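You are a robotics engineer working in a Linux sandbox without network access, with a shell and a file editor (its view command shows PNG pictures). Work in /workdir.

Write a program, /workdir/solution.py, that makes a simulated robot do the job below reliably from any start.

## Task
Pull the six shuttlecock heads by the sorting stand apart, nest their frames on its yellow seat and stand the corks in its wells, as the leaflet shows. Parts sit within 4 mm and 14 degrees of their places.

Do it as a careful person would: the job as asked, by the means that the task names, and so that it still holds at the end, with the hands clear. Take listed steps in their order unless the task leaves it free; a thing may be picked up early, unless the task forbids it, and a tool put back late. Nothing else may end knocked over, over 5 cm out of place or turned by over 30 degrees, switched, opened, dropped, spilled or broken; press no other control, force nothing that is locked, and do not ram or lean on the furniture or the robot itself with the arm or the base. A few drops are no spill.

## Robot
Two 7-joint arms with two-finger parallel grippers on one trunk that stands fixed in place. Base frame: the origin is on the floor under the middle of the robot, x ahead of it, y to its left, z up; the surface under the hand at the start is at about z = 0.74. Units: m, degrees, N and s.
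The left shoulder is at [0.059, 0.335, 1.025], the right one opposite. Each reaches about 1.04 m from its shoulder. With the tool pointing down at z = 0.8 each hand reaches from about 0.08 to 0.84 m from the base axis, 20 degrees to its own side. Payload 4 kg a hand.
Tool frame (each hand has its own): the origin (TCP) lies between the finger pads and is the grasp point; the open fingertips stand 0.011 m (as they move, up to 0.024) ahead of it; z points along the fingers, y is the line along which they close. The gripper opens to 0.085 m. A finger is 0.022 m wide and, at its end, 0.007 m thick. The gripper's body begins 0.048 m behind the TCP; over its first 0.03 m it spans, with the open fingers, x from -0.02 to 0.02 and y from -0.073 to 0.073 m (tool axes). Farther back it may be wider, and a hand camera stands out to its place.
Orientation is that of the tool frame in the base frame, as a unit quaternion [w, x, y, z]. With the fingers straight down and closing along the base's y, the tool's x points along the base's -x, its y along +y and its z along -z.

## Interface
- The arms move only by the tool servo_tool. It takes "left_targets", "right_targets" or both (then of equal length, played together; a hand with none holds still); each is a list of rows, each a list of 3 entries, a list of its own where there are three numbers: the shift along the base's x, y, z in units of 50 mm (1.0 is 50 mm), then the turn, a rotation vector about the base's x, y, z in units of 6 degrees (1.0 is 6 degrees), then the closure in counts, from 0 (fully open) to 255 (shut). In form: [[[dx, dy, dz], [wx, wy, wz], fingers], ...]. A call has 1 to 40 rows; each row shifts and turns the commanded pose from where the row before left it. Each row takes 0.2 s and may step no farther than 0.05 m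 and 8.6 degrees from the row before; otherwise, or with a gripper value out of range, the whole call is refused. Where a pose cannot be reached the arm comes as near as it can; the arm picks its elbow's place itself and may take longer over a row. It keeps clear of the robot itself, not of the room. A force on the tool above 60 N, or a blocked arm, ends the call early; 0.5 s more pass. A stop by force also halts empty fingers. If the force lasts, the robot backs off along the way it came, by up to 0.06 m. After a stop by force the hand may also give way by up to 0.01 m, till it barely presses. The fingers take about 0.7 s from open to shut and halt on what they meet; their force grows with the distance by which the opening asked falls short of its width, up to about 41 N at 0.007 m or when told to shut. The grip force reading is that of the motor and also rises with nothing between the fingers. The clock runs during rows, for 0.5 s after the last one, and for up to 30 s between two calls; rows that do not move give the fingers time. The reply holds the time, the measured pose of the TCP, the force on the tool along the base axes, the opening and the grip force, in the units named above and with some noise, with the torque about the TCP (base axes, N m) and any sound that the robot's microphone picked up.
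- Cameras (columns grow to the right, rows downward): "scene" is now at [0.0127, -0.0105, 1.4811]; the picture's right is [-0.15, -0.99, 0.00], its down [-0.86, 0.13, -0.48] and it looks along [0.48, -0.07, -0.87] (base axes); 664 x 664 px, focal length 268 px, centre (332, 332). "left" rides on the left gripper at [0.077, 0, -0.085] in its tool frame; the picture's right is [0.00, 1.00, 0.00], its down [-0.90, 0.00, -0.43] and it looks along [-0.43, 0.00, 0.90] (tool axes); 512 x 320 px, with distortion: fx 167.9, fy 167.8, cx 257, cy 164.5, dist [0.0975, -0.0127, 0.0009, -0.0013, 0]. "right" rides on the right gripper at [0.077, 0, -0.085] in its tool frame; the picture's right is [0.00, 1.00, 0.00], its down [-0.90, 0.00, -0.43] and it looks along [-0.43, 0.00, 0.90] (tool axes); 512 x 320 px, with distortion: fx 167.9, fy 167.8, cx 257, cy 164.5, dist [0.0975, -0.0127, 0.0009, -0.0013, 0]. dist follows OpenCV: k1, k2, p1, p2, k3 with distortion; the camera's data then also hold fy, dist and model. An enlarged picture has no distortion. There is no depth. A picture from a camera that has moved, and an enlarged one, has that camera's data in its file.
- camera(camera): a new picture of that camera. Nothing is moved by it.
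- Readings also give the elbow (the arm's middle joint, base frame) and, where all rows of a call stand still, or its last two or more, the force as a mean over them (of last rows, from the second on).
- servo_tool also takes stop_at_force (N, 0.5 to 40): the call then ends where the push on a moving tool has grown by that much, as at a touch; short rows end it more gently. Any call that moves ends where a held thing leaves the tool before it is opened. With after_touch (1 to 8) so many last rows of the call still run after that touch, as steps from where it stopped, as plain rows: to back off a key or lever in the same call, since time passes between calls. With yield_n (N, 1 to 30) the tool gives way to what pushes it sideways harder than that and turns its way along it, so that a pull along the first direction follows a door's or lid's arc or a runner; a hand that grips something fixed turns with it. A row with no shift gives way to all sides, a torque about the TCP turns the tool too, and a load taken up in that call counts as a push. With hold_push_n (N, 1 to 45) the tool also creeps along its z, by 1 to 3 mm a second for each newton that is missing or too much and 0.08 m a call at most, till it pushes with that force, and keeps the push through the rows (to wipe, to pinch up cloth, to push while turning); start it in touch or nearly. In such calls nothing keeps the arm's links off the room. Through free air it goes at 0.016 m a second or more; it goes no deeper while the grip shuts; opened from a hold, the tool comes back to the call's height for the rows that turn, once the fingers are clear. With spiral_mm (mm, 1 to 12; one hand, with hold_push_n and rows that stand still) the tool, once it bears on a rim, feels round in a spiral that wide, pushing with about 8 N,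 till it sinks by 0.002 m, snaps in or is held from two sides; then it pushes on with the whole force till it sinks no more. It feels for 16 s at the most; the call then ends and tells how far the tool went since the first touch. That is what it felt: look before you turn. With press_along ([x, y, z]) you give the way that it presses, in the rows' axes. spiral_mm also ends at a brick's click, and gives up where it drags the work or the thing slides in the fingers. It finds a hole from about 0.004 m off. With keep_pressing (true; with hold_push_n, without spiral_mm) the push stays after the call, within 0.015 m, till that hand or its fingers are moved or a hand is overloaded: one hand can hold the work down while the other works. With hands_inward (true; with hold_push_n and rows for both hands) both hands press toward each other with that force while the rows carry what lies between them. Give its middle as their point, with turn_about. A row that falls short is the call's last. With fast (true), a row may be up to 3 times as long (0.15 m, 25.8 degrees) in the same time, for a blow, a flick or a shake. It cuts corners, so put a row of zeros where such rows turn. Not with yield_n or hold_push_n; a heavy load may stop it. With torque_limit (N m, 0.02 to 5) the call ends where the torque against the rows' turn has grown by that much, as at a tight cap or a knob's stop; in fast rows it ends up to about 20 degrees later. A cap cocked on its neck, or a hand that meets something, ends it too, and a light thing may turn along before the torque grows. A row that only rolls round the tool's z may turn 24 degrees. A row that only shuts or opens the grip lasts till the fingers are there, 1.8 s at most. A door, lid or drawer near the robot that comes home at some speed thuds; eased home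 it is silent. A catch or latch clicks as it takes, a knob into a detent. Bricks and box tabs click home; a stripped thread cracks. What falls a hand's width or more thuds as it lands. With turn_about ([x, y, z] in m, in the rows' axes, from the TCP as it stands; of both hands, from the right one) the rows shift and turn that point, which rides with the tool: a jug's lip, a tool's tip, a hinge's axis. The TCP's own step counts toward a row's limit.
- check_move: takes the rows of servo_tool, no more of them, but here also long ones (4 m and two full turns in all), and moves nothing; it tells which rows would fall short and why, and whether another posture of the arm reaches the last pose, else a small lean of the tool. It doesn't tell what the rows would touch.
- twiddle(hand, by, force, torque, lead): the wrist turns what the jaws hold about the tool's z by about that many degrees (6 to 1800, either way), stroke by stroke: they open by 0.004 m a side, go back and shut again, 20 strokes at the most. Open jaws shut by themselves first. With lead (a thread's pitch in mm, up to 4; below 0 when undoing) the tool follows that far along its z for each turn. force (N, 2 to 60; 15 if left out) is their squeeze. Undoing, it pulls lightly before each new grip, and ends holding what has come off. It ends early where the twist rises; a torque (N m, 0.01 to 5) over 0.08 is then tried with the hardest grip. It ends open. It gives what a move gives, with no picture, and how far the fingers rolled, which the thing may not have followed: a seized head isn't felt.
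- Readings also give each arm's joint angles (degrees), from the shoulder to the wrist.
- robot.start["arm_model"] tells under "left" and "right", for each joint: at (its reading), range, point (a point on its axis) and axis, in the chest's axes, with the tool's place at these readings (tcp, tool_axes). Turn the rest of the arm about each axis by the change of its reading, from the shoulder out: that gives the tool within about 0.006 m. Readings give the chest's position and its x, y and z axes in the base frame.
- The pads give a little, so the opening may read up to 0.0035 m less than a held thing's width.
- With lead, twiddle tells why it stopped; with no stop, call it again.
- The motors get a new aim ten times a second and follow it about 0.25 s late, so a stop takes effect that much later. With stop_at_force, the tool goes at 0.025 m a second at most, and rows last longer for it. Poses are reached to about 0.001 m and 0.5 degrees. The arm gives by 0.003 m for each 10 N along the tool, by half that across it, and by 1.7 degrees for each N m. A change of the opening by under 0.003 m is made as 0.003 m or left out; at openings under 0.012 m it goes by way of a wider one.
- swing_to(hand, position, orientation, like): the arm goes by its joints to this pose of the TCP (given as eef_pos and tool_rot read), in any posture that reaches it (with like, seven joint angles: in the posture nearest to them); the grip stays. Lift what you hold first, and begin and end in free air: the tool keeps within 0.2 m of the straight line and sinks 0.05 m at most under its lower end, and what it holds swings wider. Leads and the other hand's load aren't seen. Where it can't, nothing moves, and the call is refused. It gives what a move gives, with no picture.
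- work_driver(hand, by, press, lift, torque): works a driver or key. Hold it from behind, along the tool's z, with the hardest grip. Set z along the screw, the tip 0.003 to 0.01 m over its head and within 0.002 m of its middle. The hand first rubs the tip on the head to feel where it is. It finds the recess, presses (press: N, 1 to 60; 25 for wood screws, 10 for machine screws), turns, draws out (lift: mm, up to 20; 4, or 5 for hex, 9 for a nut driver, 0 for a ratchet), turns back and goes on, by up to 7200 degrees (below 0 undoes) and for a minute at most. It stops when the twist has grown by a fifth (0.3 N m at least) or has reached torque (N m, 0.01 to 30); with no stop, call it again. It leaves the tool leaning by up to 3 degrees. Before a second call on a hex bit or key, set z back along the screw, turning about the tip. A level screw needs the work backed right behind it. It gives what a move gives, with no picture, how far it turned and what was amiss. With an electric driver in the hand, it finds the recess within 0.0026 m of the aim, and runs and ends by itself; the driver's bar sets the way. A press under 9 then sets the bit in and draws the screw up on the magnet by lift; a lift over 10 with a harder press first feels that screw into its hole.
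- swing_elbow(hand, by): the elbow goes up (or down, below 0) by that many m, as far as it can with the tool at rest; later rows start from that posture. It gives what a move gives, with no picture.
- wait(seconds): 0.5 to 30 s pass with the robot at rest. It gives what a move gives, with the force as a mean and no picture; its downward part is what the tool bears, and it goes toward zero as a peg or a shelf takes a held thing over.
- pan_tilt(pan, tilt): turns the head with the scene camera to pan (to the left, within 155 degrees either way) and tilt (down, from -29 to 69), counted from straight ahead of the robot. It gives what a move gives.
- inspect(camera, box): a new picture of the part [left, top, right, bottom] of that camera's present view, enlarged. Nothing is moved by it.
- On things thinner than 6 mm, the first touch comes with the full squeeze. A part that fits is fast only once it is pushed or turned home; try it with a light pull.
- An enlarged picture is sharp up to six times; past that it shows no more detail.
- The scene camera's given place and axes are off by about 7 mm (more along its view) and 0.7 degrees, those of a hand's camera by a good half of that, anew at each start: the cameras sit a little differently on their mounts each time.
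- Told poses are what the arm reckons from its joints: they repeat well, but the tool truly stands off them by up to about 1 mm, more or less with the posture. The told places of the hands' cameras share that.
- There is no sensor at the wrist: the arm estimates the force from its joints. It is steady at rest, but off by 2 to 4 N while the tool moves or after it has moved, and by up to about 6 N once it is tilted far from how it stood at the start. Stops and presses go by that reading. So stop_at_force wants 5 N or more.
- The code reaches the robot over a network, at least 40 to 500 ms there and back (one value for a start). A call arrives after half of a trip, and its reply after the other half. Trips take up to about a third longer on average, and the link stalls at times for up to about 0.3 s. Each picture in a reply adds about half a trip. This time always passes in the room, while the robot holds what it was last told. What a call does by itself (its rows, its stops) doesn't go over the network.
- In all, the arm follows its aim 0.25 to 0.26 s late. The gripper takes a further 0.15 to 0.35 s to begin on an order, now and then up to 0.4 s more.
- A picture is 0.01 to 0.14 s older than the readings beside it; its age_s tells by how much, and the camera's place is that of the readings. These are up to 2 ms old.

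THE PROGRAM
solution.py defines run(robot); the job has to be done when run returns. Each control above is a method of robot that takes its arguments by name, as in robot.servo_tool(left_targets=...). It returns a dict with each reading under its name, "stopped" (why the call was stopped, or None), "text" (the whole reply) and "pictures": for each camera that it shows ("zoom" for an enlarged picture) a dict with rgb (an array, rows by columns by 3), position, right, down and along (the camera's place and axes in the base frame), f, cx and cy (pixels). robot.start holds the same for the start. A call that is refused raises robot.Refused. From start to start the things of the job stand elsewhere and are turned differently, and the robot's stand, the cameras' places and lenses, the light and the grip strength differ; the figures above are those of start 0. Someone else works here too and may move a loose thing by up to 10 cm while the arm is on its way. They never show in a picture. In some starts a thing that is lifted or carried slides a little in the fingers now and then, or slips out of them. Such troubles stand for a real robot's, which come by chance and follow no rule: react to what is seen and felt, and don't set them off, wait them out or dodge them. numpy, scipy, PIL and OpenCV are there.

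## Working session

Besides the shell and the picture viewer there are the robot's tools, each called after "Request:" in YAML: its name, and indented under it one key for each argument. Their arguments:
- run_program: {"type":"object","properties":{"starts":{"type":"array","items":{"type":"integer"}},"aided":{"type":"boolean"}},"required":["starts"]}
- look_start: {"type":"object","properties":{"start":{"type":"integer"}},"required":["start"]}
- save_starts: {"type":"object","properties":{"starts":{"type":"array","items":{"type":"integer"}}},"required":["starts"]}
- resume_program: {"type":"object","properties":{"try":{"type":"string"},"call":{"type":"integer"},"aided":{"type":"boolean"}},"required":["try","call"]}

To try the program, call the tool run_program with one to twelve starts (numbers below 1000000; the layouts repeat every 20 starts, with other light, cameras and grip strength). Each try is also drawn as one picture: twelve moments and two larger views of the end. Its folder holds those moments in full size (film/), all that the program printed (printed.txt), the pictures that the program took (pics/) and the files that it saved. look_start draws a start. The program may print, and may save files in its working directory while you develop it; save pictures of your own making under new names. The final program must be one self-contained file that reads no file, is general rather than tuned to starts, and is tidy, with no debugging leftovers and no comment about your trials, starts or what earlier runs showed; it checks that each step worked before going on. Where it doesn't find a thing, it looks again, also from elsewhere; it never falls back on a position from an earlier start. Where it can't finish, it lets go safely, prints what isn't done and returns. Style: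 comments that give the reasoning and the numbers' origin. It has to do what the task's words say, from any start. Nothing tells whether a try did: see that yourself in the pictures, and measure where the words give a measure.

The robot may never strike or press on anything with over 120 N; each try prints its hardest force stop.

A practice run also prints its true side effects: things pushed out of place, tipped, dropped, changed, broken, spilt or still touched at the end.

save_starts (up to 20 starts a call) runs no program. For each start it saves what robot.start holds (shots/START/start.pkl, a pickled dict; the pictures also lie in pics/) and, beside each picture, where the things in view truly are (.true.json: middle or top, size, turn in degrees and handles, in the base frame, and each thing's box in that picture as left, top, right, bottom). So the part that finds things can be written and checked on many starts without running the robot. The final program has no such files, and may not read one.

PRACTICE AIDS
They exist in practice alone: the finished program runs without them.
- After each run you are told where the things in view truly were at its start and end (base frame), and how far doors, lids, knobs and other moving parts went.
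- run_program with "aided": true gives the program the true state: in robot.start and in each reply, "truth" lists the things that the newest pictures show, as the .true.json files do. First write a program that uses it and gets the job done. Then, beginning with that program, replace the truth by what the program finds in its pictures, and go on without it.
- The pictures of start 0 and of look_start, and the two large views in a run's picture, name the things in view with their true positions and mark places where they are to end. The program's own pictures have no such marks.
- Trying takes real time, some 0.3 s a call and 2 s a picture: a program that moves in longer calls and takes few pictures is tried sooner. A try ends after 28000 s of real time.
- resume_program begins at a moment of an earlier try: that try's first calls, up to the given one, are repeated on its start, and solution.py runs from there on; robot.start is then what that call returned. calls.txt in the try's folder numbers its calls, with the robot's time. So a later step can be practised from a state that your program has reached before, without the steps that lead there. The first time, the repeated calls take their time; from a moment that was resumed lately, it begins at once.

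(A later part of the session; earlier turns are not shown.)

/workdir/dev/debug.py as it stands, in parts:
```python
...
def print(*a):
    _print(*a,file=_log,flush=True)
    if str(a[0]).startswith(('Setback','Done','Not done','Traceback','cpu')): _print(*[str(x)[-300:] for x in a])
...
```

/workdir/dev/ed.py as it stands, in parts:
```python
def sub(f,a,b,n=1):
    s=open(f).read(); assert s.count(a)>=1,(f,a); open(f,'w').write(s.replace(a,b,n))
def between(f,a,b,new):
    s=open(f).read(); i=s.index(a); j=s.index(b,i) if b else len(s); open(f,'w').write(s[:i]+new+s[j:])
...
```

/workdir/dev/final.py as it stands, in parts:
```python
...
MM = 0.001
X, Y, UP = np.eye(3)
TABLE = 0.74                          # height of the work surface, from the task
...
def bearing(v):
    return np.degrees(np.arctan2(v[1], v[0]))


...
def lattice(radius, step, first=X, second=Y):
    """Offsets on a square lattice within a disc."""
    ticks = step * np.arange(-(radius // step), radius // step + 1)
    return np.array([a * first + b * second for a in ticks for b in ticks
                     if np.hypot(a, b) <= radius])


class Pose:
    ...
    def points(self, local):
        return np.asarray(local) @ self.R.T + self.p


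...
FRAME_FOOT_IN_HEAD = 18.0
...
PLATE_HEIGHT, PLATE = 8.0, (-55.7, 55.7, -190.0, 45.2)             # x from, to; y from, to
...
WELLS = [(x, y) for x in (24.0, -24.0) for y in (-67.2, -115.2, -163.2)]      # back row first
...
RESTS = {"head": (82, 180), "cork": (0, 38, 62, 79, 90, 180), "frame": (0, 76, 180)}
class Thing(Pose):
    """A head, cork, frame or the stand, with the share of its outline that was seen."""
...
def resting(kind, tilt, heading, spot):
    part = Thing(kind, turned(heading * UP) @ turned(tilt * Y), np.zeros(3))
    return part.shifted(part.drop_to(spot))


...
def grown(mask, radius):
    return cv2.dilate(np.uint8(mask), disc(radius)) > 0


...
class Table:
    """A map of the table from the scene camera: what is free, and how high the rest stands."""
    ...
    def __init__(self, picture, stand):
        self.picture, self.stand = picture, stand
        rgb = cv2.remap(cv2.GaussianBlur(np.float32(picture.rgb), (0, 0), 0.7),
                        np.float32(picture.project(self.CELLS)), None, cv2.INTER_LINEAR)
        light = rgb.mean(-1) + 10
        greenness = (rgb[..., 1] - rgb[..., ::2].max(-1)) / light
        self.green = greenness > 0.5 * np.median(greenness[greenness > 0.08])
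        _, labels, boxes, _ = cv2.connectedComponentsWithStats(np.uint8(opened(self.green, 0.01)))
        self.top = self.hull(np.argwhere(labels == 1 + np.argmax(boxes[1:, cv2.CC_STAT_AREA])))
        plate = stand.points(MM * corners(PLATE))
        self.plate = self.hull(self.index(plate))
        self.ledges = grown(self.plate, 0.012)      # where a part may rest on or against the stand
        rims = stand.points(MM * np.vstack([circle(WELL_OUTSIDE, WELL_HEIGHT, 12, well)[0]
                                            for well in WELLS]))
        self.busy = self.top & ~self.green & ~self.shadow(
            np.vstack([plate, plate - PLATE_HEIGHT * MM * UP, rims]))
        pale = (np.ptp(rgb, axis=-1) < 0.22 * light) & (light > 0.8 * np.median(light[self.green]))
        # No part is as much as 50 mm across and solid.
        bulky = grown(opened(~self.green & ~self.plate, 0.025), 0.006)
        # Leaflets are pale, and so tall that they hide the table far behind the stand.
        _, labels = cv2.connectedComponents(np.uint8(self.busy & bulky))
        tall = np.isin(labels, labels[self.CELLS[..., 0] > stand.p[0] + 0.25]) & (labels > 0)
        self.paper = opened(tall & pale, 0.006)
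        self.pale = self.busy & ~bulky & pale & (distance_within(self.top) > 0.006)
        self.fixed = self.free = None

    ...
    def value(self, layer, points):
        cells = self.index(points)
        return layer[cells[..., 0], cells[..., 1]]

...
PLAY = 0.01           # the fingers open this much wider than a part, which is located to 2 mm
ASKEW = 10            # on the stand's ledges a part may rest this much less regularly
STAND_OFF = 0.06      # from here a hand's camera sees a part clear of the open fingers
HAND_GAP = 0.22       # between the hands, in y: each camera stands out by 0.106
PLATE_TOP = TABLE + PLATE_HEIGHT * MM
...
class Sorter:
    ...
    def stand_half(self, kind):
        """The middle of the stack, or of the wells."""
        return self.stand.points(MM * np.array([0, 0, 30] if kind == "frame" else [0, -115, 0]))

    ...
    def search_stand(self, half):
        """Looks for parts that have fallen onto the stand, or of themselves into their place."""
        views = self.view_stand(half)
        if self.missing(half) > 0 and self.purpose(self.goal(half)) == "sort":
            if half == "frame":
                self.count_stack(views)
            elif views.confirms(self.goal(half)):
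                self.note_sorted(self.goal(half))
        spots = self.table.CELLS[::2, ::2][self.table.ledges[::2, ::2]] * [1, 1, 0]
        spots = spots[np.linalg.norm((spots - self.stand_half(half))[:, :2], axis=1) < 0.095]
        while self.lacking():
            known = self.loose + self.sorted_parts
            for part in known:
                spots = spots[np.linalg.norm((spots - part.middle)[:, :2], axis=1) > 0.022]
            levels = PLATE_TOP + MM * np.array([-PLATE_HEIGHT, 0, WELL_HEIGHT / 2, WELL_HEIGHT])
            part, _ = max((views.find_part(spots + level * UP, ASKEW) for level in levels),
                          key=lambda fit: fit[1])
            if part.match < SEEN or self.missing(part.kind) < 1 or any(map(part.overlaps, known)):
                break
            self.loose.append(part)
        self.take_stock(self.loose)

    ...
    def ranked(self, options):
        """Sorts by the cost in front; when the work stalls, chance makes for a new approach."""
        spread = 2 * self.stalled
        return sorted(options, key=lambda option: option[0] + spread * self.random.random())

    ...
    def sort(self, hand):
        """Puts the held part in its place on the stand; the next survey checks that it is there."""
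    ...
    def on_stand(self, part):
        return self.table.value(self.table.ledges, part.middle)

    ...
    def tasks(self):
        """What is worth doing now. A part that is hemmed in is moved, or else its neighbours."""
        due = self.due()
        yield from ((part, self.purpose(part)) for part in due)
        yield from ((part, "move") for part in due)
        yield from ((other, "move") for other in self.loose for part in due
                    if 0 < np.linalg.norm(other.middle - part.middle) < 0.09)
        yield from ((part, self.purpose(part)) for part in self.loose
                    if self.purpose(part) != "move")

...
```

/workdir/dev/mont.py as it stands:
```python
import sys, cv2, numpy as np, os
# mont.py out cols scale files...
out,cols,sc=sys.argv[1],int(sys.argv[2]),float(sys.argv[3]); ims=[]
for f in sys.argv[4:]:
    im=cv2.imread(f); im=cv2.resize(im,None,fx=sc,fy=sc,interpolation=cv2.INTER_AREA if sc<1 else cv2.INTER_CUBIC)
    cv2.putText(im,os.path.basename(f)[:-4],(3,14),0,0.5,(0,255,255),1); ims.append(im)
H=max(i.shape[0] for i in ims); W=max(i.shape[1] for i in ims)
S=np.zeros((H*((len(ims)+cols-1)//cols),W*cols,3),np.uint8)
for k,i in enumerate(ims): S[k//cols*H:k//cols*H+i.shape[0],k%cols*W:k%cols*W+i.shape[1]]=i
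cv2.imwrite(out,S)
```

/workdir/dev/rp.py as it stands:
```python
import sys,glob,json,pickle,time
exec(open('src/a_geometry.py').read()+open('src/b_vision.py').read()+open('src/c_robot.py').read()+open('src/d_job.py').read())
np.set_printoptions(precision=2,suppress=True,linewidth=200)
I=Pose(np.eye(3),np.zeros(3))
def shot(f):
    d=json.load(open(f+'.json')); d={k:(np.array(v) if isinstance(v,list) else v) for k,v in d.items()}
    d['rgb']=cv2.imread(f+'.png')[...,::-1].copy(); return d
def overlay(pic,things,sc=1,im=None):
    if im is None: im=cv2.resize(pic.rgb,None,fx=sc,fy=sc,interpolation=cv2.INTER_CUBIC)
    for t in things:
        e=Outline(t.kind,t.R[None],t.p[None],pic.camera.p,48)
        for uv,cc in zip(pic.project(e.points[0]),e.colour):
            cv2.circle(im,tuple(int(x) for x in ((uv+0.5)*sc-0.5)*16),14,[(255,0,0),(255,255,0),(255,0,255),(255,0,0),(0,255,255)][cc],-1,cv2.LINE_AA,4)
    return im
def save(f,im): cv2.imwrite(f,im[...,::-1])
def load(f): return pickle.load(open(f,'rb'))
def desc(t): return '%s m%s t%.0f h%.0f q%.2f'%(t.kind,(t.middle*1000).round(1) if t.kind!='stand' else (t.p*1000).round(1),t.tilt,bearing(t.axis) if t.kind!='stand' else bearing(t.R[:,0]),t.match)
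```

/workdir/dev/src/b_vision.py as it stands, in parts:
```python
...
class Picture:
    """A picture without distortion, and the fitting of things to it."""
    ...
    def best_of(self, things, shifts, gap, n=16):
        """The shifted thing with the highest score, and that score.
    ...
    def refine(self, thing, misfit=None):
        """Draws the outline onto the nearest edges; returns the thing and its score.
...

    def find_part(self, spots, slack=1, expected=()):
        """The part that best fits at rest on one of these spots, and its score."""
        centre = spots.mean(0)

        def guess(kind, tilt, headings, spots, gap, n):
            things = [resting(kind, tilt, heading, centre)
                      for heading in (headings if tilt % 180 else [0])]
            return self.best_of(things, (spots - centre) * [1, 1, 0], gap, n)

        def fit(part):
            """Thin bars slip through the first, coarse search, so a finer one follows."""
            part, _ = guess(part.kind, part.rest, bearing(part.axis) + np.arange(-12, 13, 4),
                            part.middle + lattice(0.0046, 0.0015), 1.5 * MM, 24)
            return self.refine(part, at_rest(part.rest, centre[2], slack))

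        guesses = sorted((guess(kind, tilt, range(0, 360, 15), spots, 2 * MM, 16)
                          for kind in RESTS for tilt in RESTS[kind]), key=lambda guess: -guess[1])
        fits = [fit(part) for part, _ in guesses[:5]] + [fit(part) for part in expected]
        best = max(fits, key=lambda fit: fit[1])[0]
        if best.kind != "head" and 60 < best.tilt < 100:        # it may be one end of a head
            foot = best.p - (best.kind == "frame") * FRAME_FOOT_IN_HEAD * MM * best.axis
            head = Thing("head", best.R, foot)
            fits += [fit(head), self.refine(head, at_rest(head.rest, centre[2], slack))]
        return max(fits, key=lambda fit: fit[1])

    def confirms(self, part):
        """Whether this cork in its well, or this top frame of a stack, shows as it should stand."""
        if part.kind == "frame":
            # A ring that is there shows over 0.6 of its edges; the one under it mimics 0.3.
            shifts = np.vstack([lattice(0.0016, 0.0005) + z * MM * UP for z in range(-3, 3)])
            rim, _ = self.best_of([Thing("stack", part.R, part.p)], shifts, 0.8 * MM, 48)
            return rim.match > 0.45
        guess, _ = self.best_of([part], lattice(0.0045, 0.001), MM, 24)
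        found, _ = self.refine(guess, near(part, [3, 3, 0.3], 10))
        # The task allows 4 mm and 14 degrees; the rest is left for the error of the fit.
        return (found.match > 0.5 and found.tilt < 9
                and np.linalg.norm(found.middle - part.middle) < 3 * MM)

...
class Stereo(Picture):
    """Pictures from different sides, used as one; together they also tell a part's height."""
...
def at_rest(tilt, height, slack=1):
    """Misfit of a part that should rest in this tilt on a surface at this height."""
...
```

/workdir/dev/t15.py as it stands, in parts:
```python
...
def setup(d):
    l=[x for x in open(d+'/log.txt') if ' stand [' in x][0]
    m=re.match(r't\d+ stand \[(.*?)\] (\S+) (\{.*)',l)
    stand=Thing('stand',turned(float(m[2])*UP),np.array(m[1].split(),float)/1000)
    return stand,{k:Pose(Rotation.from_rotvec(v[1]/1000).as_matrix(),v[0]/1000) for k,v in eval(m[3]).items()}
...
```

```bash
cd /workdir && grep -n -E "INJECT|STAND|SEARCHED|SURVEY|Setback|stand \[" runs/023_start88/log.txt | cut -c1-260 | tail -50; ls runs/023_start88/film runs/023_start88/pics | tail -30; cat dev/t15.py
```

```text
48:Setback: injected slip.
49:t358 SURVEY 8 c0:0.86 c0:0.85 c0:0.84 h82:0.69 h82:0.58 f0:0.58 h82:0.61 f0:0.54 nested 0 wells 0 
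50:  STAND frame [] 0 0 None
51:  STAND cork [] 0 0 None
52:  SEARCHED 1 0
59:INJECT drop cork left cork m[371.9 213.5 804.5] t76 h-72 q0.00
60:Setback: injected slip.
61:t485 SURVEY 9 c79:0.88 c0:0.85 c0:0.84 c0:0.83 h82:0.71 f0:0.65 f0:0.59 h82:0.58 f0:0.54 nested 0 wells 0 
66:t517 SURVEY 10 c0:0.86 c0:0.84 c0:0.84 c0:0.83 h82:0.71 f0:0.65 f0:0.58 h82:0.57 f0:0.54 nested 0 wells 0 
75:t583 SURVEY 11 c79:0.89 c0:0.86 c0:0.84 c0:0.84 c0:0.83 f0:0.68 f0:0.65 f0:0.58 h82:0.58 f0:0.57 nested 0 wells 0 
80:t614 SURVEY 12 c0:0.86 c0:0.85 c0:0.84 c0:0.83 c0:0.72 f0:0.68 f0:0.65 f0:0.59 h82:0.57 f0:0.55 nested 0 wells 0 
85:t641 SURVEY 13 c0:0.86 c0:0.84 c0:0.84 c0:0.83 c0:0.72 f0:0.69 f0:0.66 f0:0.59 h82:0.57 f0:0.55 nested 0 wells 0 
90:t666 SURVEY 14 c0:0.86 c0:0.84 c0:0.84 c0:0.84 c0:0.73 f0:0.69 f0:0.65 h82:0.61 f0:0.55 f0:0.49 nested 0 wells 0 
95:t700 SURVEY 15 c0:0.86 c0:0.85 c0:0.84 c0:0.83 c0:0.73 f76:0.66 f0:0.69 f0:0.66 h82:0.65 f0:0.55 f0:0.49 nested 0 wells 0 
100:t732 SURVEY 16 c0:0.86 c0:0.85 c0:0.84 c0:0.84 c0:0.73 f0:0.69 f0:0.65 h82:0.65 f0:0.55 f0:0.52 f0:0.49 nested 0 wells 0 
107:INJECT drop cork left cork m[314.7  12.4 805.7] t81 h103 q0.00
108:Setback: injected slip.
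109:t794 SURVEY 17 c90:0.91 c0:0.86 c0:0.84 c0:0.84 c0:0.83 c0:0.73 f0:0.69 f0:0.65 f0:0.55 f0:0.53 f0:0.50 f0:0.48 nested 0 wells 0 
114:t824 SURVEY 18 c0:0.86 c0:0.85 c0:0.84 c0:0.83 c0:0.73 f0:0.69 c79:0.67 f0:0.65 f0:0.54 f0:0.52 f0:0.51 f0:0.48 nested 0 wells 0 
120:t859 SURVEY 19 c0:0.86 c0:0.85 c0:0.84 c0:0.83 c0:0.73 c0:0.73 f0:0.68 f0:0.65 f0:0.54 f0:0.52 f0:0.51 f0:0.48 nested 0 wells 0 
125:t887 SURVEY 20 c0:0.86 c0:0.85 c0:0.84 c0:0.83 c0:0.72 c0:0.71 f0:0.69 f0:0.66 f0:0.55 f0:0.53 f0:0.50 nested 1 wells 0 sF0.88(0.04)
128:INJECT drop sortframe left frame m[401.3  54.6 832. ] t1 h177 q0.75
129:Setback: injected slip.
130:t908 SURVEY 21 c0:0.86 c0:0.84 c0:0.84 c0:0.84 c0:0.73 c0:0.72 f0:0.69 f76:0.63 f0:0.66 f0:0.55 f0:0.52 nested 1 wells 0 sF0.88(0.04)
135:t933 SURVEY 22 c0:0.86 c0:0.84 c0:0.84 c0:0.83 c0:0.72 c0:0.71 f0:0.69 f0:0.65 f76:0.62 f0:0.55 f0:0.52 nested 1 wells 0 sF0.88(0.03)
140:t963 SURVEY 23 c0:0.86 c0:0.84 c0:0.84 c0:0.84 c0:0.73 c0:0.72 f0:0.69 f0:0.65 f76:0.63 f0:0.54 f0:0.52 nested 1 wells 0 sF0.88(0.03)
145:t993 SURVEY 24 c0:0.86 c0:0.84 c0:0.83 c0:0.80 c0:0.72 c0:0.72 f0:0.69 f0:0.66 f76:0.63 f0:0.54 f0:0.52 nested 1 wells 0 sF0.88(0.01)
150:t1020 SURVEY 25 c0:0.86 c0:0.84 c0:0.83 c0:0.83 c0:0.73 c0:0.72 f0:0.69 f0:0.65 f76:0.62 f0:0.56 f0:0.52 nested 1 wells 0 sF0.88(0.02)
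155:t1047 SURVEY 26 c0:0.86 c0:0.84 c0:0.83 c0:0.80 c0:0.72 c0:0.71 f0:0.69 f0:0.65 f76:0.62 f0:0.54 f0:0.53 nested 1 wells 0 sF0.88(0.05)
160:t1076 SURVEY 27 c0:0.86 c0:0.85 c0:0.83 c0:0.80 c0:0.72 c0:0.71 f0:0.68 f0:0.63 f0:0.65 f76:0.64 f0:0.55 nested 1 wells 0 sF0.88(0.04)
165:t1111 SURVEY 28 c0:0.86 c0:0.84 c0:0.83 c0:0.80 c0:0.72 c0:0.71 f0:0.69 f0:0.65 f0:0.63 f0:0.55 f0:0.55 nested 1 wells 0 sF0.88(0.05)
170:t1134 SURVEY 29 c0:0.86 c0:0.84 c0:0.83 c0:0.80 c0:0.72 c0:0.71 f0:0.69 f0:0.65 f0:0.55 f0:0.54 nested 2 wells 0 sF0.81(0.00)
173:INJECT drop sortframe right frame m[417.7 134.2 842.5] t1 h150 q0.75
174:Setback: injected slip.
175:t1156 SURVEY 30 c0:0.86 c0:0.84 c0:0.83 c0:0.80 c0:0.72 c0:0.72 f0:0.66 f0:0.54 f0:0.54 nested 2 wells 0 sF0.82(0.00)
177:  STAND frame [] 2 0 ['2F0.15(0.07)', '2F0.63(0.15)']
178:  STAND cork [] 2 0 None
179:  SEARCHED 1 0
184:t1256 SURVEY 31 c0:0.86 c0:0.84 c0:0.83 c0:0.79 c0:0.73 c0:0.72 f0:0.65 f0:0.55 nested 3 wells 0 sF0.84(0.01)
189:t1280 SURVEY 32 c0:0.86 c0:0.85 c0:0.83 c0:0.80 c0:0.72 c0:0.71 f0:0.55 nested 4 wells 0 sF0.87(0.02)
194:t1305 SURVEY 33 c0:0.86 c0:0.84 c0:0.83 c0:0.80 c0:0.72 c0:0.72 nested 5 wells 0 sF0.90(0.02)
199:t1329 SURVEY 34 c0:0.86 c0:0.84 c0:0.83 c0:0.72 c0:0.72 nested 5 wells 1 sF0.90(-0.04) sC0.91/3/0.1
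204:t1356 SURVEY 35 c0:0.86 c0:0.85 c0:0.83 c0:0.72 nested 5 wells 2 sF0.90(0.01) sC0.91/2/0.1 sC0.92/2/0.3
209:t1381 SURVEY 36 c0:0.86 c0:0.85 c0:0.72 nested 5 wells 3 sF0.90(0.02) sC0.91/3/0.1 sC0.92/3/0.3 sC0.94/2/1.1
214:t1407 SURVEY 37 c0:0.86 c0:0.72 nested 5 wells 4 sF0.90(-0.00) sC0.91/3/0.2 sC0.91/3/0.3 sC0.94/3/1.3 sC0.95/2/0.8
219:t1430 SURVEY 38 c0:0.85 nested 5 wells 5 sF0.90(0.00) sC0.91/2/0.1 sC0.92/3/0.3 sC0.94/3/1.2 sC0.95/2/0.8 sC0.94/3/0.3
224:t1454 SURVEY 39  nested 5 wells 6 sF0.90(-0.01) sC0.91/2/0.1 sC0.91/3/0.3 sC0.94/3/1.2 sC0.95/2/0.8 sC0.94/3/0.3 sC0.95/2/0.5
226:  STAND frame [] 5 6 ['2F0.13(0.07)', '2F0.73(0.13)']
227:  STAND cork [] 5 6 None
228:  SEARCHED 1 0
834_zoom.json
834_zoom.png
835_zoom.json
835_zoom.png
836_zoom.json
836_zoom.png
838_zoom.json
838_zoom.png
840_zoom.json
840_zoom.png
842_zoom.json
842_zoom.png
844_zoom.json
844_zoom.png
846_zoom.json
846_zoom.png
847_zoom.json
847_zoom.png
851_zoom.json
851_zoom.png
854_zoom.json
854_zoom.png
855_zoom.json
855_zoom.png
857_zoom.json
857_zoom.png
858_zoom.json
858_zoom.png
861_zoom.json
861_zoom.png
exec(open('rp.py').read())
import re,sys
from numpy import array
def setup(d):
    l=[x for x in open(d+'/log.txt') if ' stand [' in x][0]
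    m=re.match(r't\d+ stand \[(.*?)\] (\S+) (\{.*)',l)
    stand=Thing('stand',turned(float(m[2])*UP),np.array(m[1].split(),float)/1000)
    return stand,{k:Pose(Rotation.from_rotvec(v[1]/1000).as_matrix(),v[0]/1000) for k,v in eval(m[3]).items()}
both=Outline.draw_stack
def outer(self):
    both(self); a,b=self.pieces[-2:]; self.pieces=self.pieces[:-2]
    # keep the edge whose normal leads away from the axis
    out=unit(a[0]*[1,1,0])
    for p in (a,b): self.pieces.append((p[0],p[1],p[2]*(dot(p[1],out)>0),p[3],p[4]))
SH=(lattice(0.0016,0.0005)+np.arange(-3,2.1,1)[:,None,None]*MM*UP).reshape(-1,3)
def levels(p,stand):
    r=[]
    for f in (both,outer):
        Outline.draw_stack=f
        r.append(' '.join('%3d'%(100*p.best_of([Thing('stack',np.eye(3),stand.p+(3+10*lv)*MM*UP)],SH,0.8*MM,48)[0].match) for lv in range(7)))
    return ' | '.join(r)
if __name__=='__main__':
  for d in sys.argv[1:]:
    d='../runs/'+d; stand,corr=setup(d); print(d); prev=None; last=None
    for z in sorted(glob.glob(d+'/pics/*_zoom.json'))[5:]:
        j=json.load(open(z)); sc=abs(j['position'][2]-1.48)<0.05
        s=shot(z[:-5]); 
        if sc:
            if j['f']<1200: continue
            p=Picture(s,corr['scene'])
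            if p.shows(stand.p+0.05*UP) and np.linalg.norm(p.project(stand.points([0,-0.072,0]))-np.array(p.rgb.shape[1::-1])/2)<40:
                l=levels(p,stand); key=np.round(np.array(l.replace('|','').split(),float)/40)
                if last is None or (key!=last).sum()>1: print(' s',z[-14:-10],l)
                last=key
            prev=None
        elif 0.985<j['position'][2]<1.0 and np.linalg.norm(np.array(j['position'][:2])-stand.points([0,-0.072,0])[:2])<0.2:
            p=Picture(s,corr['left' if stand.points([0,-0.072,0])[1]>0 else 'right'])
            if not p.shows(stand.p+0.05*UP): continue
            print(' h',z[-14:-10],levels(p,stand))
            if prev is not None: print(' ST    ',levels(Stereo([prev,p]),stand)); prev=None
            else: prev=p
```

View /workdir/runs/023_start88/film.png

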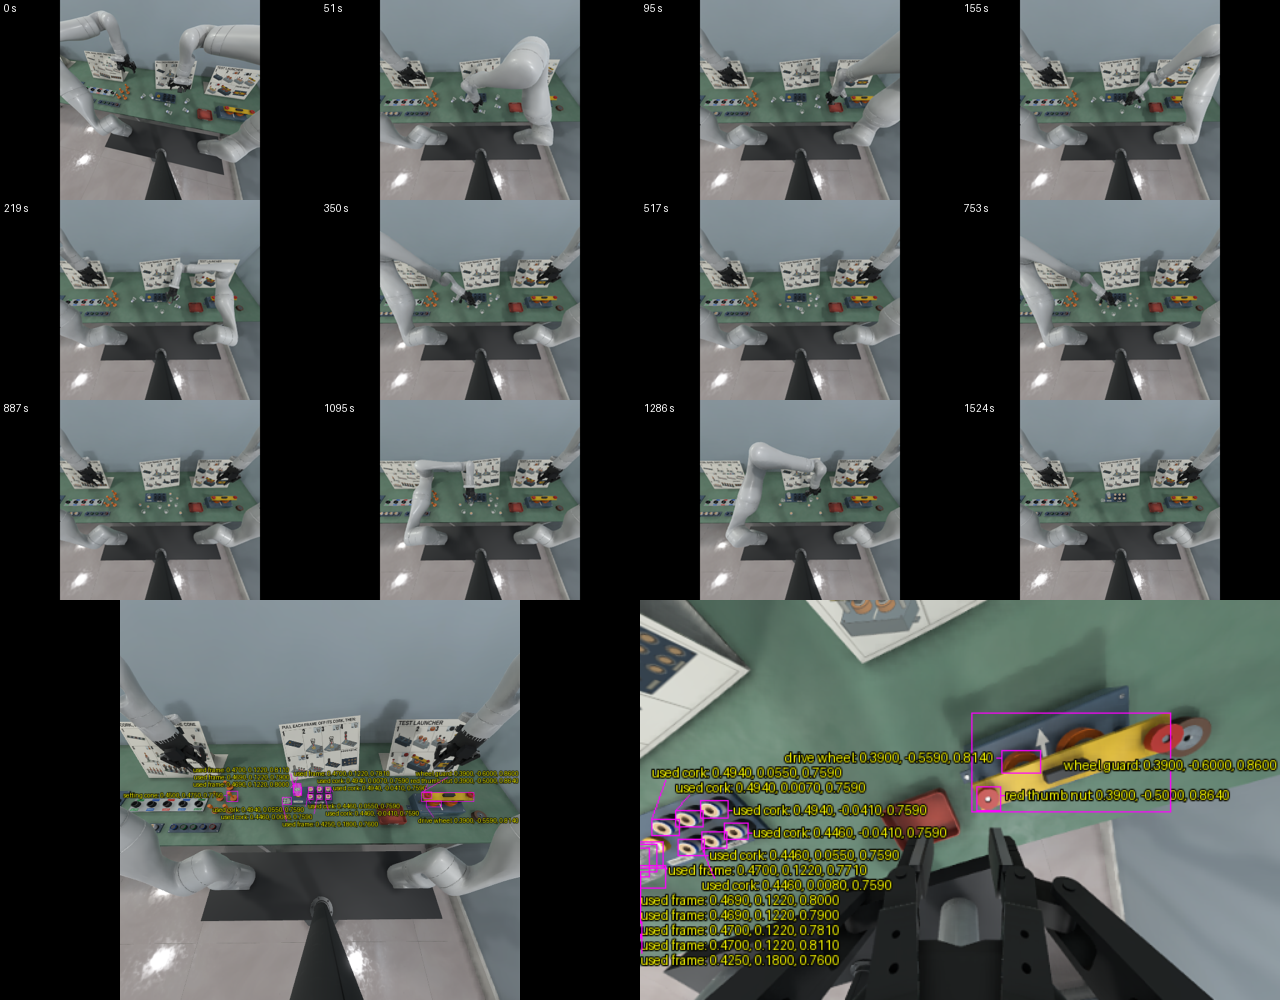

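```bash
cd /workdir && sed -n 126,180p runs/023_start88/log.txt | cut -c1-230; cd runs/023_start88/pics; python ../../../dev/mont.py /tmp/m.png 3 0.6 834_zoom.png 835_zoom.png 836_zoom.png 838_zoom.png 846_zoom.png 847_zoom.png
```

```text
  close left frame m[292.1 -56.  760.2] t2 h-165 q0.75 d [ 0.2 -1.7  0.2] 2 TRUE e[0.1 0.  0.2] dt2
  take left lean 0 roll 0 w 0.0387 J[  37   44  -34  103   34   44 -104] P[46  0 38 74]
INJECT drop sortframe left frame m[401.3  54.6 832. ] t1 h177 q0.75
Setback: injected slip.
t908 SURVEY 21 c0:0.86 c0:0.84 c0:0.84 c0:0.84 c0:0.73 c0:0.72 f0:0.69 f76:0.63 f0:0.66 f0:0.55 f0:0.52 nested 1 wells 0 sF0.88(0.04)
  close right cork m[352.  125.8 751.7] t1 h151 q0.97 d [-0.  -0.3  0.2] 1 TRUE e[-0.   0.8  0.7] dt1
  take right lean 0 roll 0 w 0.0267 J[  46   51  -20   85   21   48 -104] P[ 55   0  46 -88]
  exam right cork d [-0.3 -0.9  0.6] ang 0.8 q0.93 TRUE e[-0.4  0.6 -0.3] dt-0 #30 J[ 45  40 -24  96  20  48 -98] P[ 50   1  46 -80] 
  down right cork m[292.1  90.3 751.1] t0 h151 q0.93 low 739.6 lean 1 [-10.3, -10.2]
t933 SURVEY 22 c0:0.86 c0:0.84 c0:0.84 c0:0.83 c0:0.72 c0:0.71 f0:0.69 f0:0.65 f76:0.62 f0:0.55 f0:0.52 nested 1 wells 0 sF0.88(0.03)
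  close right cork m[292.2  89.9 751.6] t1 h176 q0.94 d [ 0.1 -0.4  0.1] 1 TRUE e[ 0.2 -0.1  0.6] dt1
  take right lean 0 roll 0 w 0.0264 J[ 39  49 -36  98  39  46 -19] P[49  0 38 14]
  exam right cork d [-0.1 -0.4  0.5] ang 0.0 q0.91 TRUE e[ 0.1 -0.3  0.2] dt-1 #31 J[ 30  57 -54  81  48  67  49] P[56  0 54 83] 
  down right cork m[363.4 126.9 751.1] t0 h165 q0.91 low 739.6 lean 0 [-9.9, -9.9]
t963 SURVEY 23 c0:0.86 c0:0.84 c0:0.84 c0:0.84 c0:0.73 c0:0.72 f0:0.69 f0:0.65 f76:0.63 f0:0.54 f0:0.52 nested 1 wells 0 sF0.88(0.03)
  close right cork m[364.2 126.6 751.6] t1 h98 q0.98 d [ 0.8 -0.3  0.1] 1 TRUE e[ 0.2 -0.4  0.6] dt1
  take right lean 0 roll 0 w 0.0264 J[ 32  60 -49  83  49  60  -1] P[56  0 48 33]
  exam right cork d [ 0.1 -0.2  0.6] ang 0.8 q0.96 TRUE e[-0.8  0.5 -0.6] dt-0 #32 J[ 39  43 -36  97  32  50 -68] P[ 49   0  45 -42] 
  down right cork m[292.2  90.1 751.2] t0 h87 q0.96 low 739.7 lean 1 [-11.0, -11.2]
t993 SURVEY 24 c0:0.86 c0:0.84 c0:0.83 c0:0.80 c0:0.72 c0:0.72 f0:0.69 f0:0.66 f76:0.63 f0:0.54 f0:0.52 nested 1 wells 0 sF0.88(0.01)
  close right cork m[292.5  90.3 751.6] t1 h-164 q0.97 d [0.3 0.2 0.1] 1 TRUE e[0.5 0.3 0.6] dt1
  take right lean 20 roll 0 w 0.0261 J[ 32  60 -40  79  22  66 -57] P[ 57  13  65 -31]
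  exam right cork d [-0.6 -0.3 -0. ] ang 0.1 q0.89 TRUE e[ 0.2  0.7 -0. ] dt-1 #33 J[ 26  51 -33  82   6  52 -92] P[ 56  25  56 -69] 
  down right cork m[364.4 126.3 751.6] t0 h-133 q0.89 low 740.1 lean 21 [-7.3, -7.1]
t1020 SURVEY 25 c0:0.86 c0:0.84 c0:0.83 c0:0.83 c0:0.73 c0:0.72 f0:0.69 f0:0.65 f76:0.62 f0:0.56 f0:0.52 nested 1 wells 0 sF0.88(0.02)
  close right cork m[364.4 126.3 751.7] t1 h-147 q0.98 d [0.  0.1 0.2] 1 TRUE e[-0.6  0.3  0.7] dt1
  take right lean 0 roll 0 w 0.0264 J[ 31  60 -49  82  48  60  -1] P[56  0 48 34]
  exam right cork d [-0.2 -0.3  0.2] ang 0.3 q0.95 TRUE e[-0.5  0.3 -0.4] dt0 #34 J[ 42  42 -31  97  27  49 -86] P[ 49   0  45 -62] 
  down right cork m[279.3  89.9 751.5] t0 h-52 q0.95 low 740.0 lean 1 [-9.5, -9.7]
t1047 SURVEY 26 c0:0.86 c0:0.84 c0:0.83 c0:0.80 c0:0.72 c0:0.71 f0:0.69 f0:0.65 f76:0.62 f0:0.54 f0:0.53 nested 1 wells 0 sF0.88(0.05)
  close left frame m[341.3   6.3 760.3] t1 h-167 q0.64 d [1.1 0.5 0.3] 1 TRUE e[0.3 0.3 0.3] dt1
  take left lean 0 roll 0 w 0.0393 J[ 17  48 -49 108  49  48 -33] P[ 44   0  35 -11]
  exam left frame d [ 0.  -0.2  0.1] ang 1.4 q0.68 TRUE e[ 1.1  0.3 -0.3] dt1 #35 J[ 30  57 -64  88  53  70  16] P[ 53   0  52 -57] 
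  down left frame m[ 292.1 -125.8  760.4] t0 h-166 q0.68 low 740.4 lean 2 [-12.4, -12.4]
t1076 SURVEY 27 c0:0.86 c0:0.85 c0:0.83 c0:0.80 c0:0.72 c0:0.71 f0:0.68 f0:0.63 f0:0.65 f76:0.64 f0:0.55 nested 1 wells 0 sF0.88(0.04)
  close left frame m[368.4  50.1 755.7] t77 h-172 q0.77 d [ 0.3 -1.2  0.2] 0 TRUE e[0.4 0.1 0.7] dt1
  take left lean 35 roll 10 w 0.0387 J[ 38  58 -50 121  85  76  30] P[ 37  67  39 -42]
  exam left frame d [-1.2  0.1  1. ] ang 0.0 q0.89 TRUE e[-0.4  0.2 -0.8] dt-1 #36 J[ -6  77 -75  78  34  96 113] P[  57  -17   89 -162] 
  down left frame m[352.2  90.7 759.3] t0 h-44 q0.89 low 739.3 lean 44 [-11.2, -11.2]
t1111 SURVEY 28 c0:0.86 c0:0.84 c0:0.83 c0:0.80 c0:0.72 c0:0.71 f0:0.69 f0:0.65 f0:0.63 f0:0.55 f0:0.55 nested 1 wells 0 sF0.88(0.05)
  close left frame m[ 291.6 -125.4  760.1] t2 h-168 q0.75 d [ 1.2 -1.3 -0. ] 3 TRUE e[0.6 0.6 0.1] dt2
  take left lean 0 roll 0 w 0.0387 J[  44   48  -31   91   31   49 -103] P[52  0 45 78]
  exam left frame d [ 0.8 -0.7  0.2] ang 0.8 q0.49 TRUE e[-0.4  0.8 -0.4] dt-1 #37 J[  2  39 -38  96  26  56 -64] P[50 -1 52 40] 
  down left frame m[469.3 123.1 780.8] t0 h-106 q0.49 low 760.8 lean 3 None
t1134 SURVEY 29 c0:0.86 c0:0.84 c0:0.83 c0:0.80 c0:0.72 c0:0.71 f0:0.69 f0:0.65 f0:0.55 f0:0.54 nested 2 wells 0 sF0.81(0.00)
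  close right frame m[292.8 162.  760.2] t2 h166 q0.75 d [-0.9 -1.1  0. ] 3 TRUE e[-0.2  0.   0.2] dt2
  take right lean 0 roll 0 w 0.0387 J[ 50  50 -26  84  26  52 -99] P[ 55   0  49 -80]
INJECT drop sortframe right frame m[417.7 134.2 842.5] t1 h150 q0.75
Setback: injected slip.
t1156 SURVEY 30 c0:0.86 c0:0.84 c0:0.83 c0:0.80 c0:0.72 c0:0.72 f0:0.66 f0:0.54 f0:0.54 nested 2 wells 0 sF0.82(0.00)
  NOT CONFIRMED 2F0.15(0.07) #38
  STAND frame [] 2 0 ['2F0.15(0.07)', '2F0.63(0.15)']
  STAND cork [] 2 0 None
  SEARCHED 1 0
  close right frame m[350.6  89.8 760.1] t2 h-140 q0.73 d [-1.5 -0.9  0.1] 2 TRUE e[-0.4 -0.2  0.1] dt2
```

View /tmp/m.png

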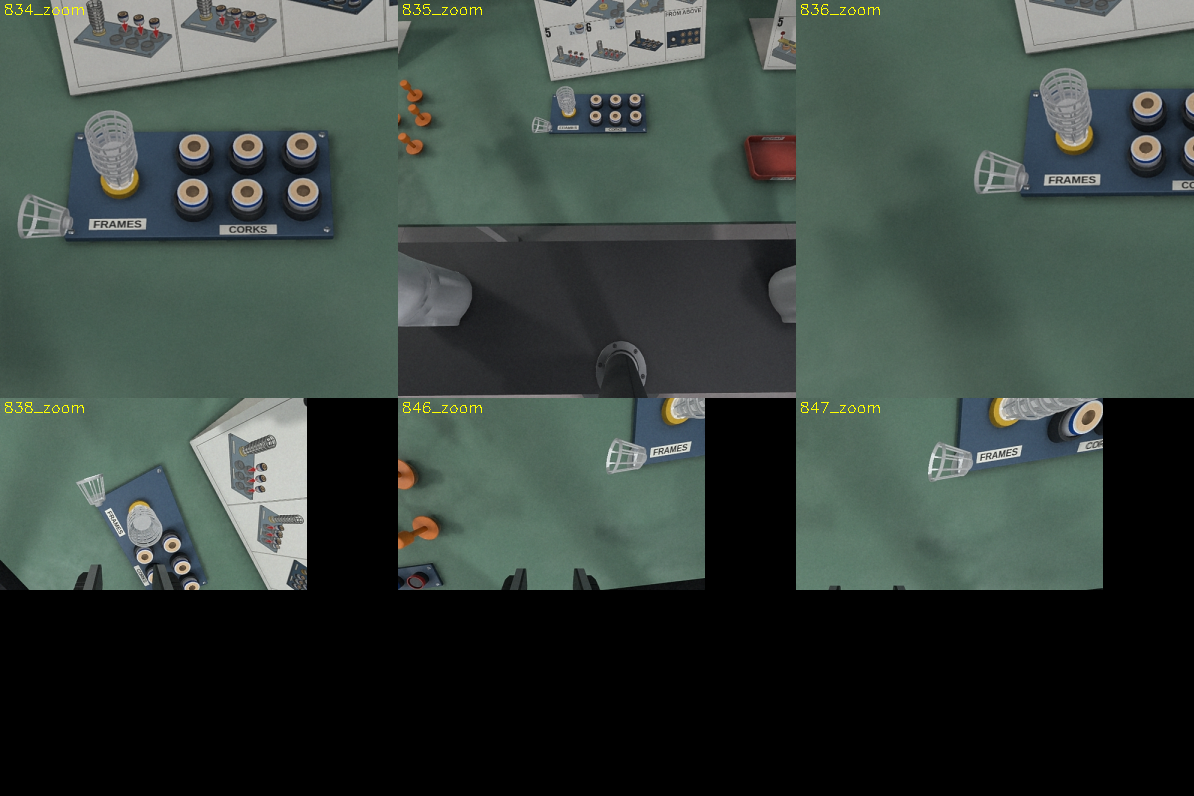

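```bash
cd /workdir/dev && ls ../runs/023_start88/pics | grep json | tail -16; cat > t19.py <<'EOF'
exec(open('t15.py').read().split('both=Outline')[0])
d='../runs/023_start88'; stand,corr=setup(d)
def P(n,c): return Picture(shot(d+'/pics/%d_zoom'%n),corr[c])
table=Table(P(835,'scene'),stand)
spots=np.array([0.425,0.18,TABLE])+lattice(0.02,0.004)
t=time.time()
p,s=P(836,'scene').find_part(spots); print('scene',desc(p),s,table.value(table.ledges,p.middle))
p,s=P(836,'scene').find_part(spots,ASKEW); print('scene askew',desc(p),s,table.value(table.ledges,p.middle))
for n in (838,840,842,844,846,847):
    print(n,shot(d+'/pics/%d_zoom'%n)['position'])
views=Stereo([P(838,'left'),P(840,'left')])
half=stand.points(MM*np.array([0,0,30]))
spots=table.CELLS[::2,::2][table.ledges[::2,::2]]*[1,1,0]
spots=spots[np.linalg.norm((spots-half)[:,:2],axis=1)<0.095]
spots=spots[np.linalg.norm((spots-half)[:,:2],axis=1)>0.022]
for level in PLATE_TOP+MM*np.array([-PLATE_HEIGHT,0,6,12]):
    p,s=views.find_part(spots+level*UP,ASKEW); print(level,desc(p),s)
spots=np.array([0.425,0.18,TABLE])+lattice(0.02,0.004)
p,s=views.find_part(spots,ASKEW); print(desc(p),s)
ims=[overlay(v,[p],2) for v in views.pictures]
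save('/tmp/a.png',np.hstack([cv2.resize(i,(900,int(900*i.shape[0]/i.shape[1])))[:560] for i in ims]))
EOF
python t19.py
```

```text
829_zoom.json
834_zoom.json
835_zoom.json
836_zoom.json
838_zoom.json
840_zoom.json
842_zoom.json
844_zoom.json
846_zoom.json
847_zoom.json
851_zoom.json
854_zoom.json
855_zoom.json
857_zoom.json
858_zoom.json
861_zoom.json
scene cork m[429.1 169.2 753.4] t92 h-72 q0.40 5.003780859218843 True
scene askew cork m[427.9 169.8 754.1] t97 h-68 q0.42 6.01485901839952 True
838 [0.49 0.2  1.02]
840 [0.42 0.06 1.02]
842 [0.5  0.08 0.99]
844 [ 0.41 -0.04  0.99]
846 [0.43 0.28 0.99]
847 [0.43 0.28 0.99]
0.74 cork m[493.7  55.1 760.5] t4 h126 q0.87 262.66684186079823
0.748 cork m[493.6  55.2 760.7] t3 h127 q0.87 262.2896939265429
0.754 cork m[493.4  55.2 760.8] t3 h106 q0.87 265.68111243586054
0.76 cork m[493.4  55.3 760.9] t3 h113 q0.87 265.2023198472042
cork m[423.9 173.4 760.4] t114 h63 q0.30 -9.49641440144326
```

```bash
cd /workdir/dev && rm -rf src_bak3 && cp -r src src_bak3 && cat ed.py && python - <<'EOF'
exec(open('ed.py').read())
between(B,'    def find_part(self, spots, slack=1, expected=()):','    def confirms(self, part):','''    def find_part(self, spots, expected=(), askew=False):
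        """The part that best fits at rest on one of these spots, and its score.

        A part that may be askew, as on a ledge, is tried in every tilt and held ten times less
        firmly to that tilt and to the height of the spots.
        """
        centre, slack = spots.mean(0), 10 if askew else 1

        def guess(kind, tilt, headings, spots, gap, n):
            things = [resting(kind, tilt, heading, centre)
                      for heading in (headings if tilt % 180 else [0])]
            return self.best_of(things, (spots - centre) * [1, 1, 0], gap, n)

        def fit(part):
            """Thin bars slip through the first, coarse search, so a finer one follows."""
            tilt = round(part.tilt) if askew else part.rest
            part, _ = guess(part.kind, tilt, bearing(part.axis) + np.arange(-12, 13, 4),
                            part.middle + lattice(0.0046, 0.0015), 1.5 * MM, 24)
            return self.refine(part, at_rest(tilt, centre[2], slack))

        guesses = [guess(kind, tilt, range(0, 360, 15), spots, 2 * MM, 16) for kind in RESTS
                   for tilt in (range(0, 181, 15) if askew else RESTS[kind])]
        guesses.sort(key=lambda guess: -guess[1])
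        fits = [fit(part) for part, _ in guesses[:5]] + [fit(part) for part in expected]
        best = max(fits, key=lambda fit: fit[1])[0]
        if best.kind != "head" and 60 < best.tilt < 110:        # it may be one end of a head
            foot = best.p - (best.kind == "frame") * FRAME_FOOT_IN_HEAD * MM * best.axis
            head = Thing("head", best.R, foot)
            fits += [fit(head), self.refine(head, at_rest(head.rest, centre[2], slack))]
        return max(fits, key=lambda fit: fit[1])

''')
sub(C,'''        self.ledges = grown(self.plate, 0.012)      # where a part may rest on or against the stand
''','')
sub(D,'''ASKEW = 10            # on the stand's ledges a part may rest this much less regularly
''','')
sub(D,'''        spots = self.table.CELLS[::2, ::2][self.table.ledges[::2, ::2]] * [1, 1, 0]
        spots = spots[np.linalg.norm((spots - self.stand_half(half))[:, :2], axis=1) < 0.095]
''','''        # A part that rests against the plate has its middle up to half a head's length outside.
        spots = self.table.CELLS[::2, ::2][grown(self.table.plate, 0.03)[::2, ::2]] * [1, 1, 0]
        spots = spots[np.linalg.norm((spots - self.stand_half(half))[:, :2], axis=1) < 0.115]
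''')
sub(D,'views.find_part(spots + level * UP, ASKEW) for level in levels','views.find_part(spots + level * UP, askew=True) for level in levels')
sub(D,'return self.table.value(self.table.ledges, part.middle)','return self.table.value(self.table.plate, part.skin).any()')
sub(D,'''        yield from ((other, "move") for other in self.loose for part in due
                    if 0 < np.linalg.norm(other.middle - part.middle) < 0.09)
''','''        gaps = self.ranked((np.linalg.norm(other.middle - part.middle) / 0.01, other)
                           for other in self.loose for part in due if other is not part)
        yield from ((other, "move") for centimetres, other in gaps if centimetres < 9)
''')
EOF
cat > t19.py <<'EOF'
exec(open('t15.py').read().split('both=Outline')[0])
d='../runs/023_start88'; stand,corr=setup(d)
def P(n,c): return Picture(shot(d+'/pics/%d_zoom'%n),corr[c])
table=Table(P(835,'scene'),stand)
views=Stereo([P(838,'left'),P(840,'left')])
half=stand.points(MM*np.array([0,0,30]))
spots=table.CELLS[::2,::2][grown(table.plate,0.03)[::2,::2]]*[1,1,0]
spots=spots[np.linalg.norm((spots-half)[:,:2],axis=1)<0.115]
for c in [half]+[stand.points(MM*np.array([*w,0])) for w in WELLS]:
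    spots=spots[np.linalg.norm((spots-c)[:,:2],axis=1)>0.022]
print(len(spots))
r=[]
for level in PLATE_TOP+MM*np.array([-PLATE_HEIGHT,0,6,12]):
    t=time.time(); p,s=views.find_part(spots+level*UP,askew=True); print(level,desc(p),s,time.time()-t); r.append((s,p))
p=max(r,key=lambda x:x[0])[1]
ims=[overlay(v,[p],2) for v in views.pictures]
save('/tmp/a.png',np.hstack([cv2.resize(i,(900,int(900*i.shape[0]/i.shape[1])))[:560] for i in ims]))
EOF
python t19.py
```

```text
def sub(f,a,b,n=1):
    s=open(f).read(); assert s.count(a)>=1,(f,a); open(f,'w').write(s.replace(a,b,n))
def between(f,a,b,new):
    s=open(f).read(); i=s.index(a); j=s.index(b,i) if b else len(s); open(f,'w').write(s[:i]+new+s[j:])
B='src/b_vision.py'; D='src/d_job.py'; C='src/c_robot.py'; A='src/a_geometry.py'
1555
0.74 frame m[426.2 181.9 760.3] t91 h79 q0.64 233.84189179798358 22.148631811141968
0.748 cork m[424.1 173.4 761.5] t94 h62 q0.31 -7.856475578133782 20.595791339874268
0.754 cork m[424.3 173.1 762.7] t93 h66 q0.32 -6.631681958813871 20.616200923919678
0.76 cork m[427.6 107.1 774.3] t102 h-27 q0.25 -18.049874654479588 21.511934518814087
```

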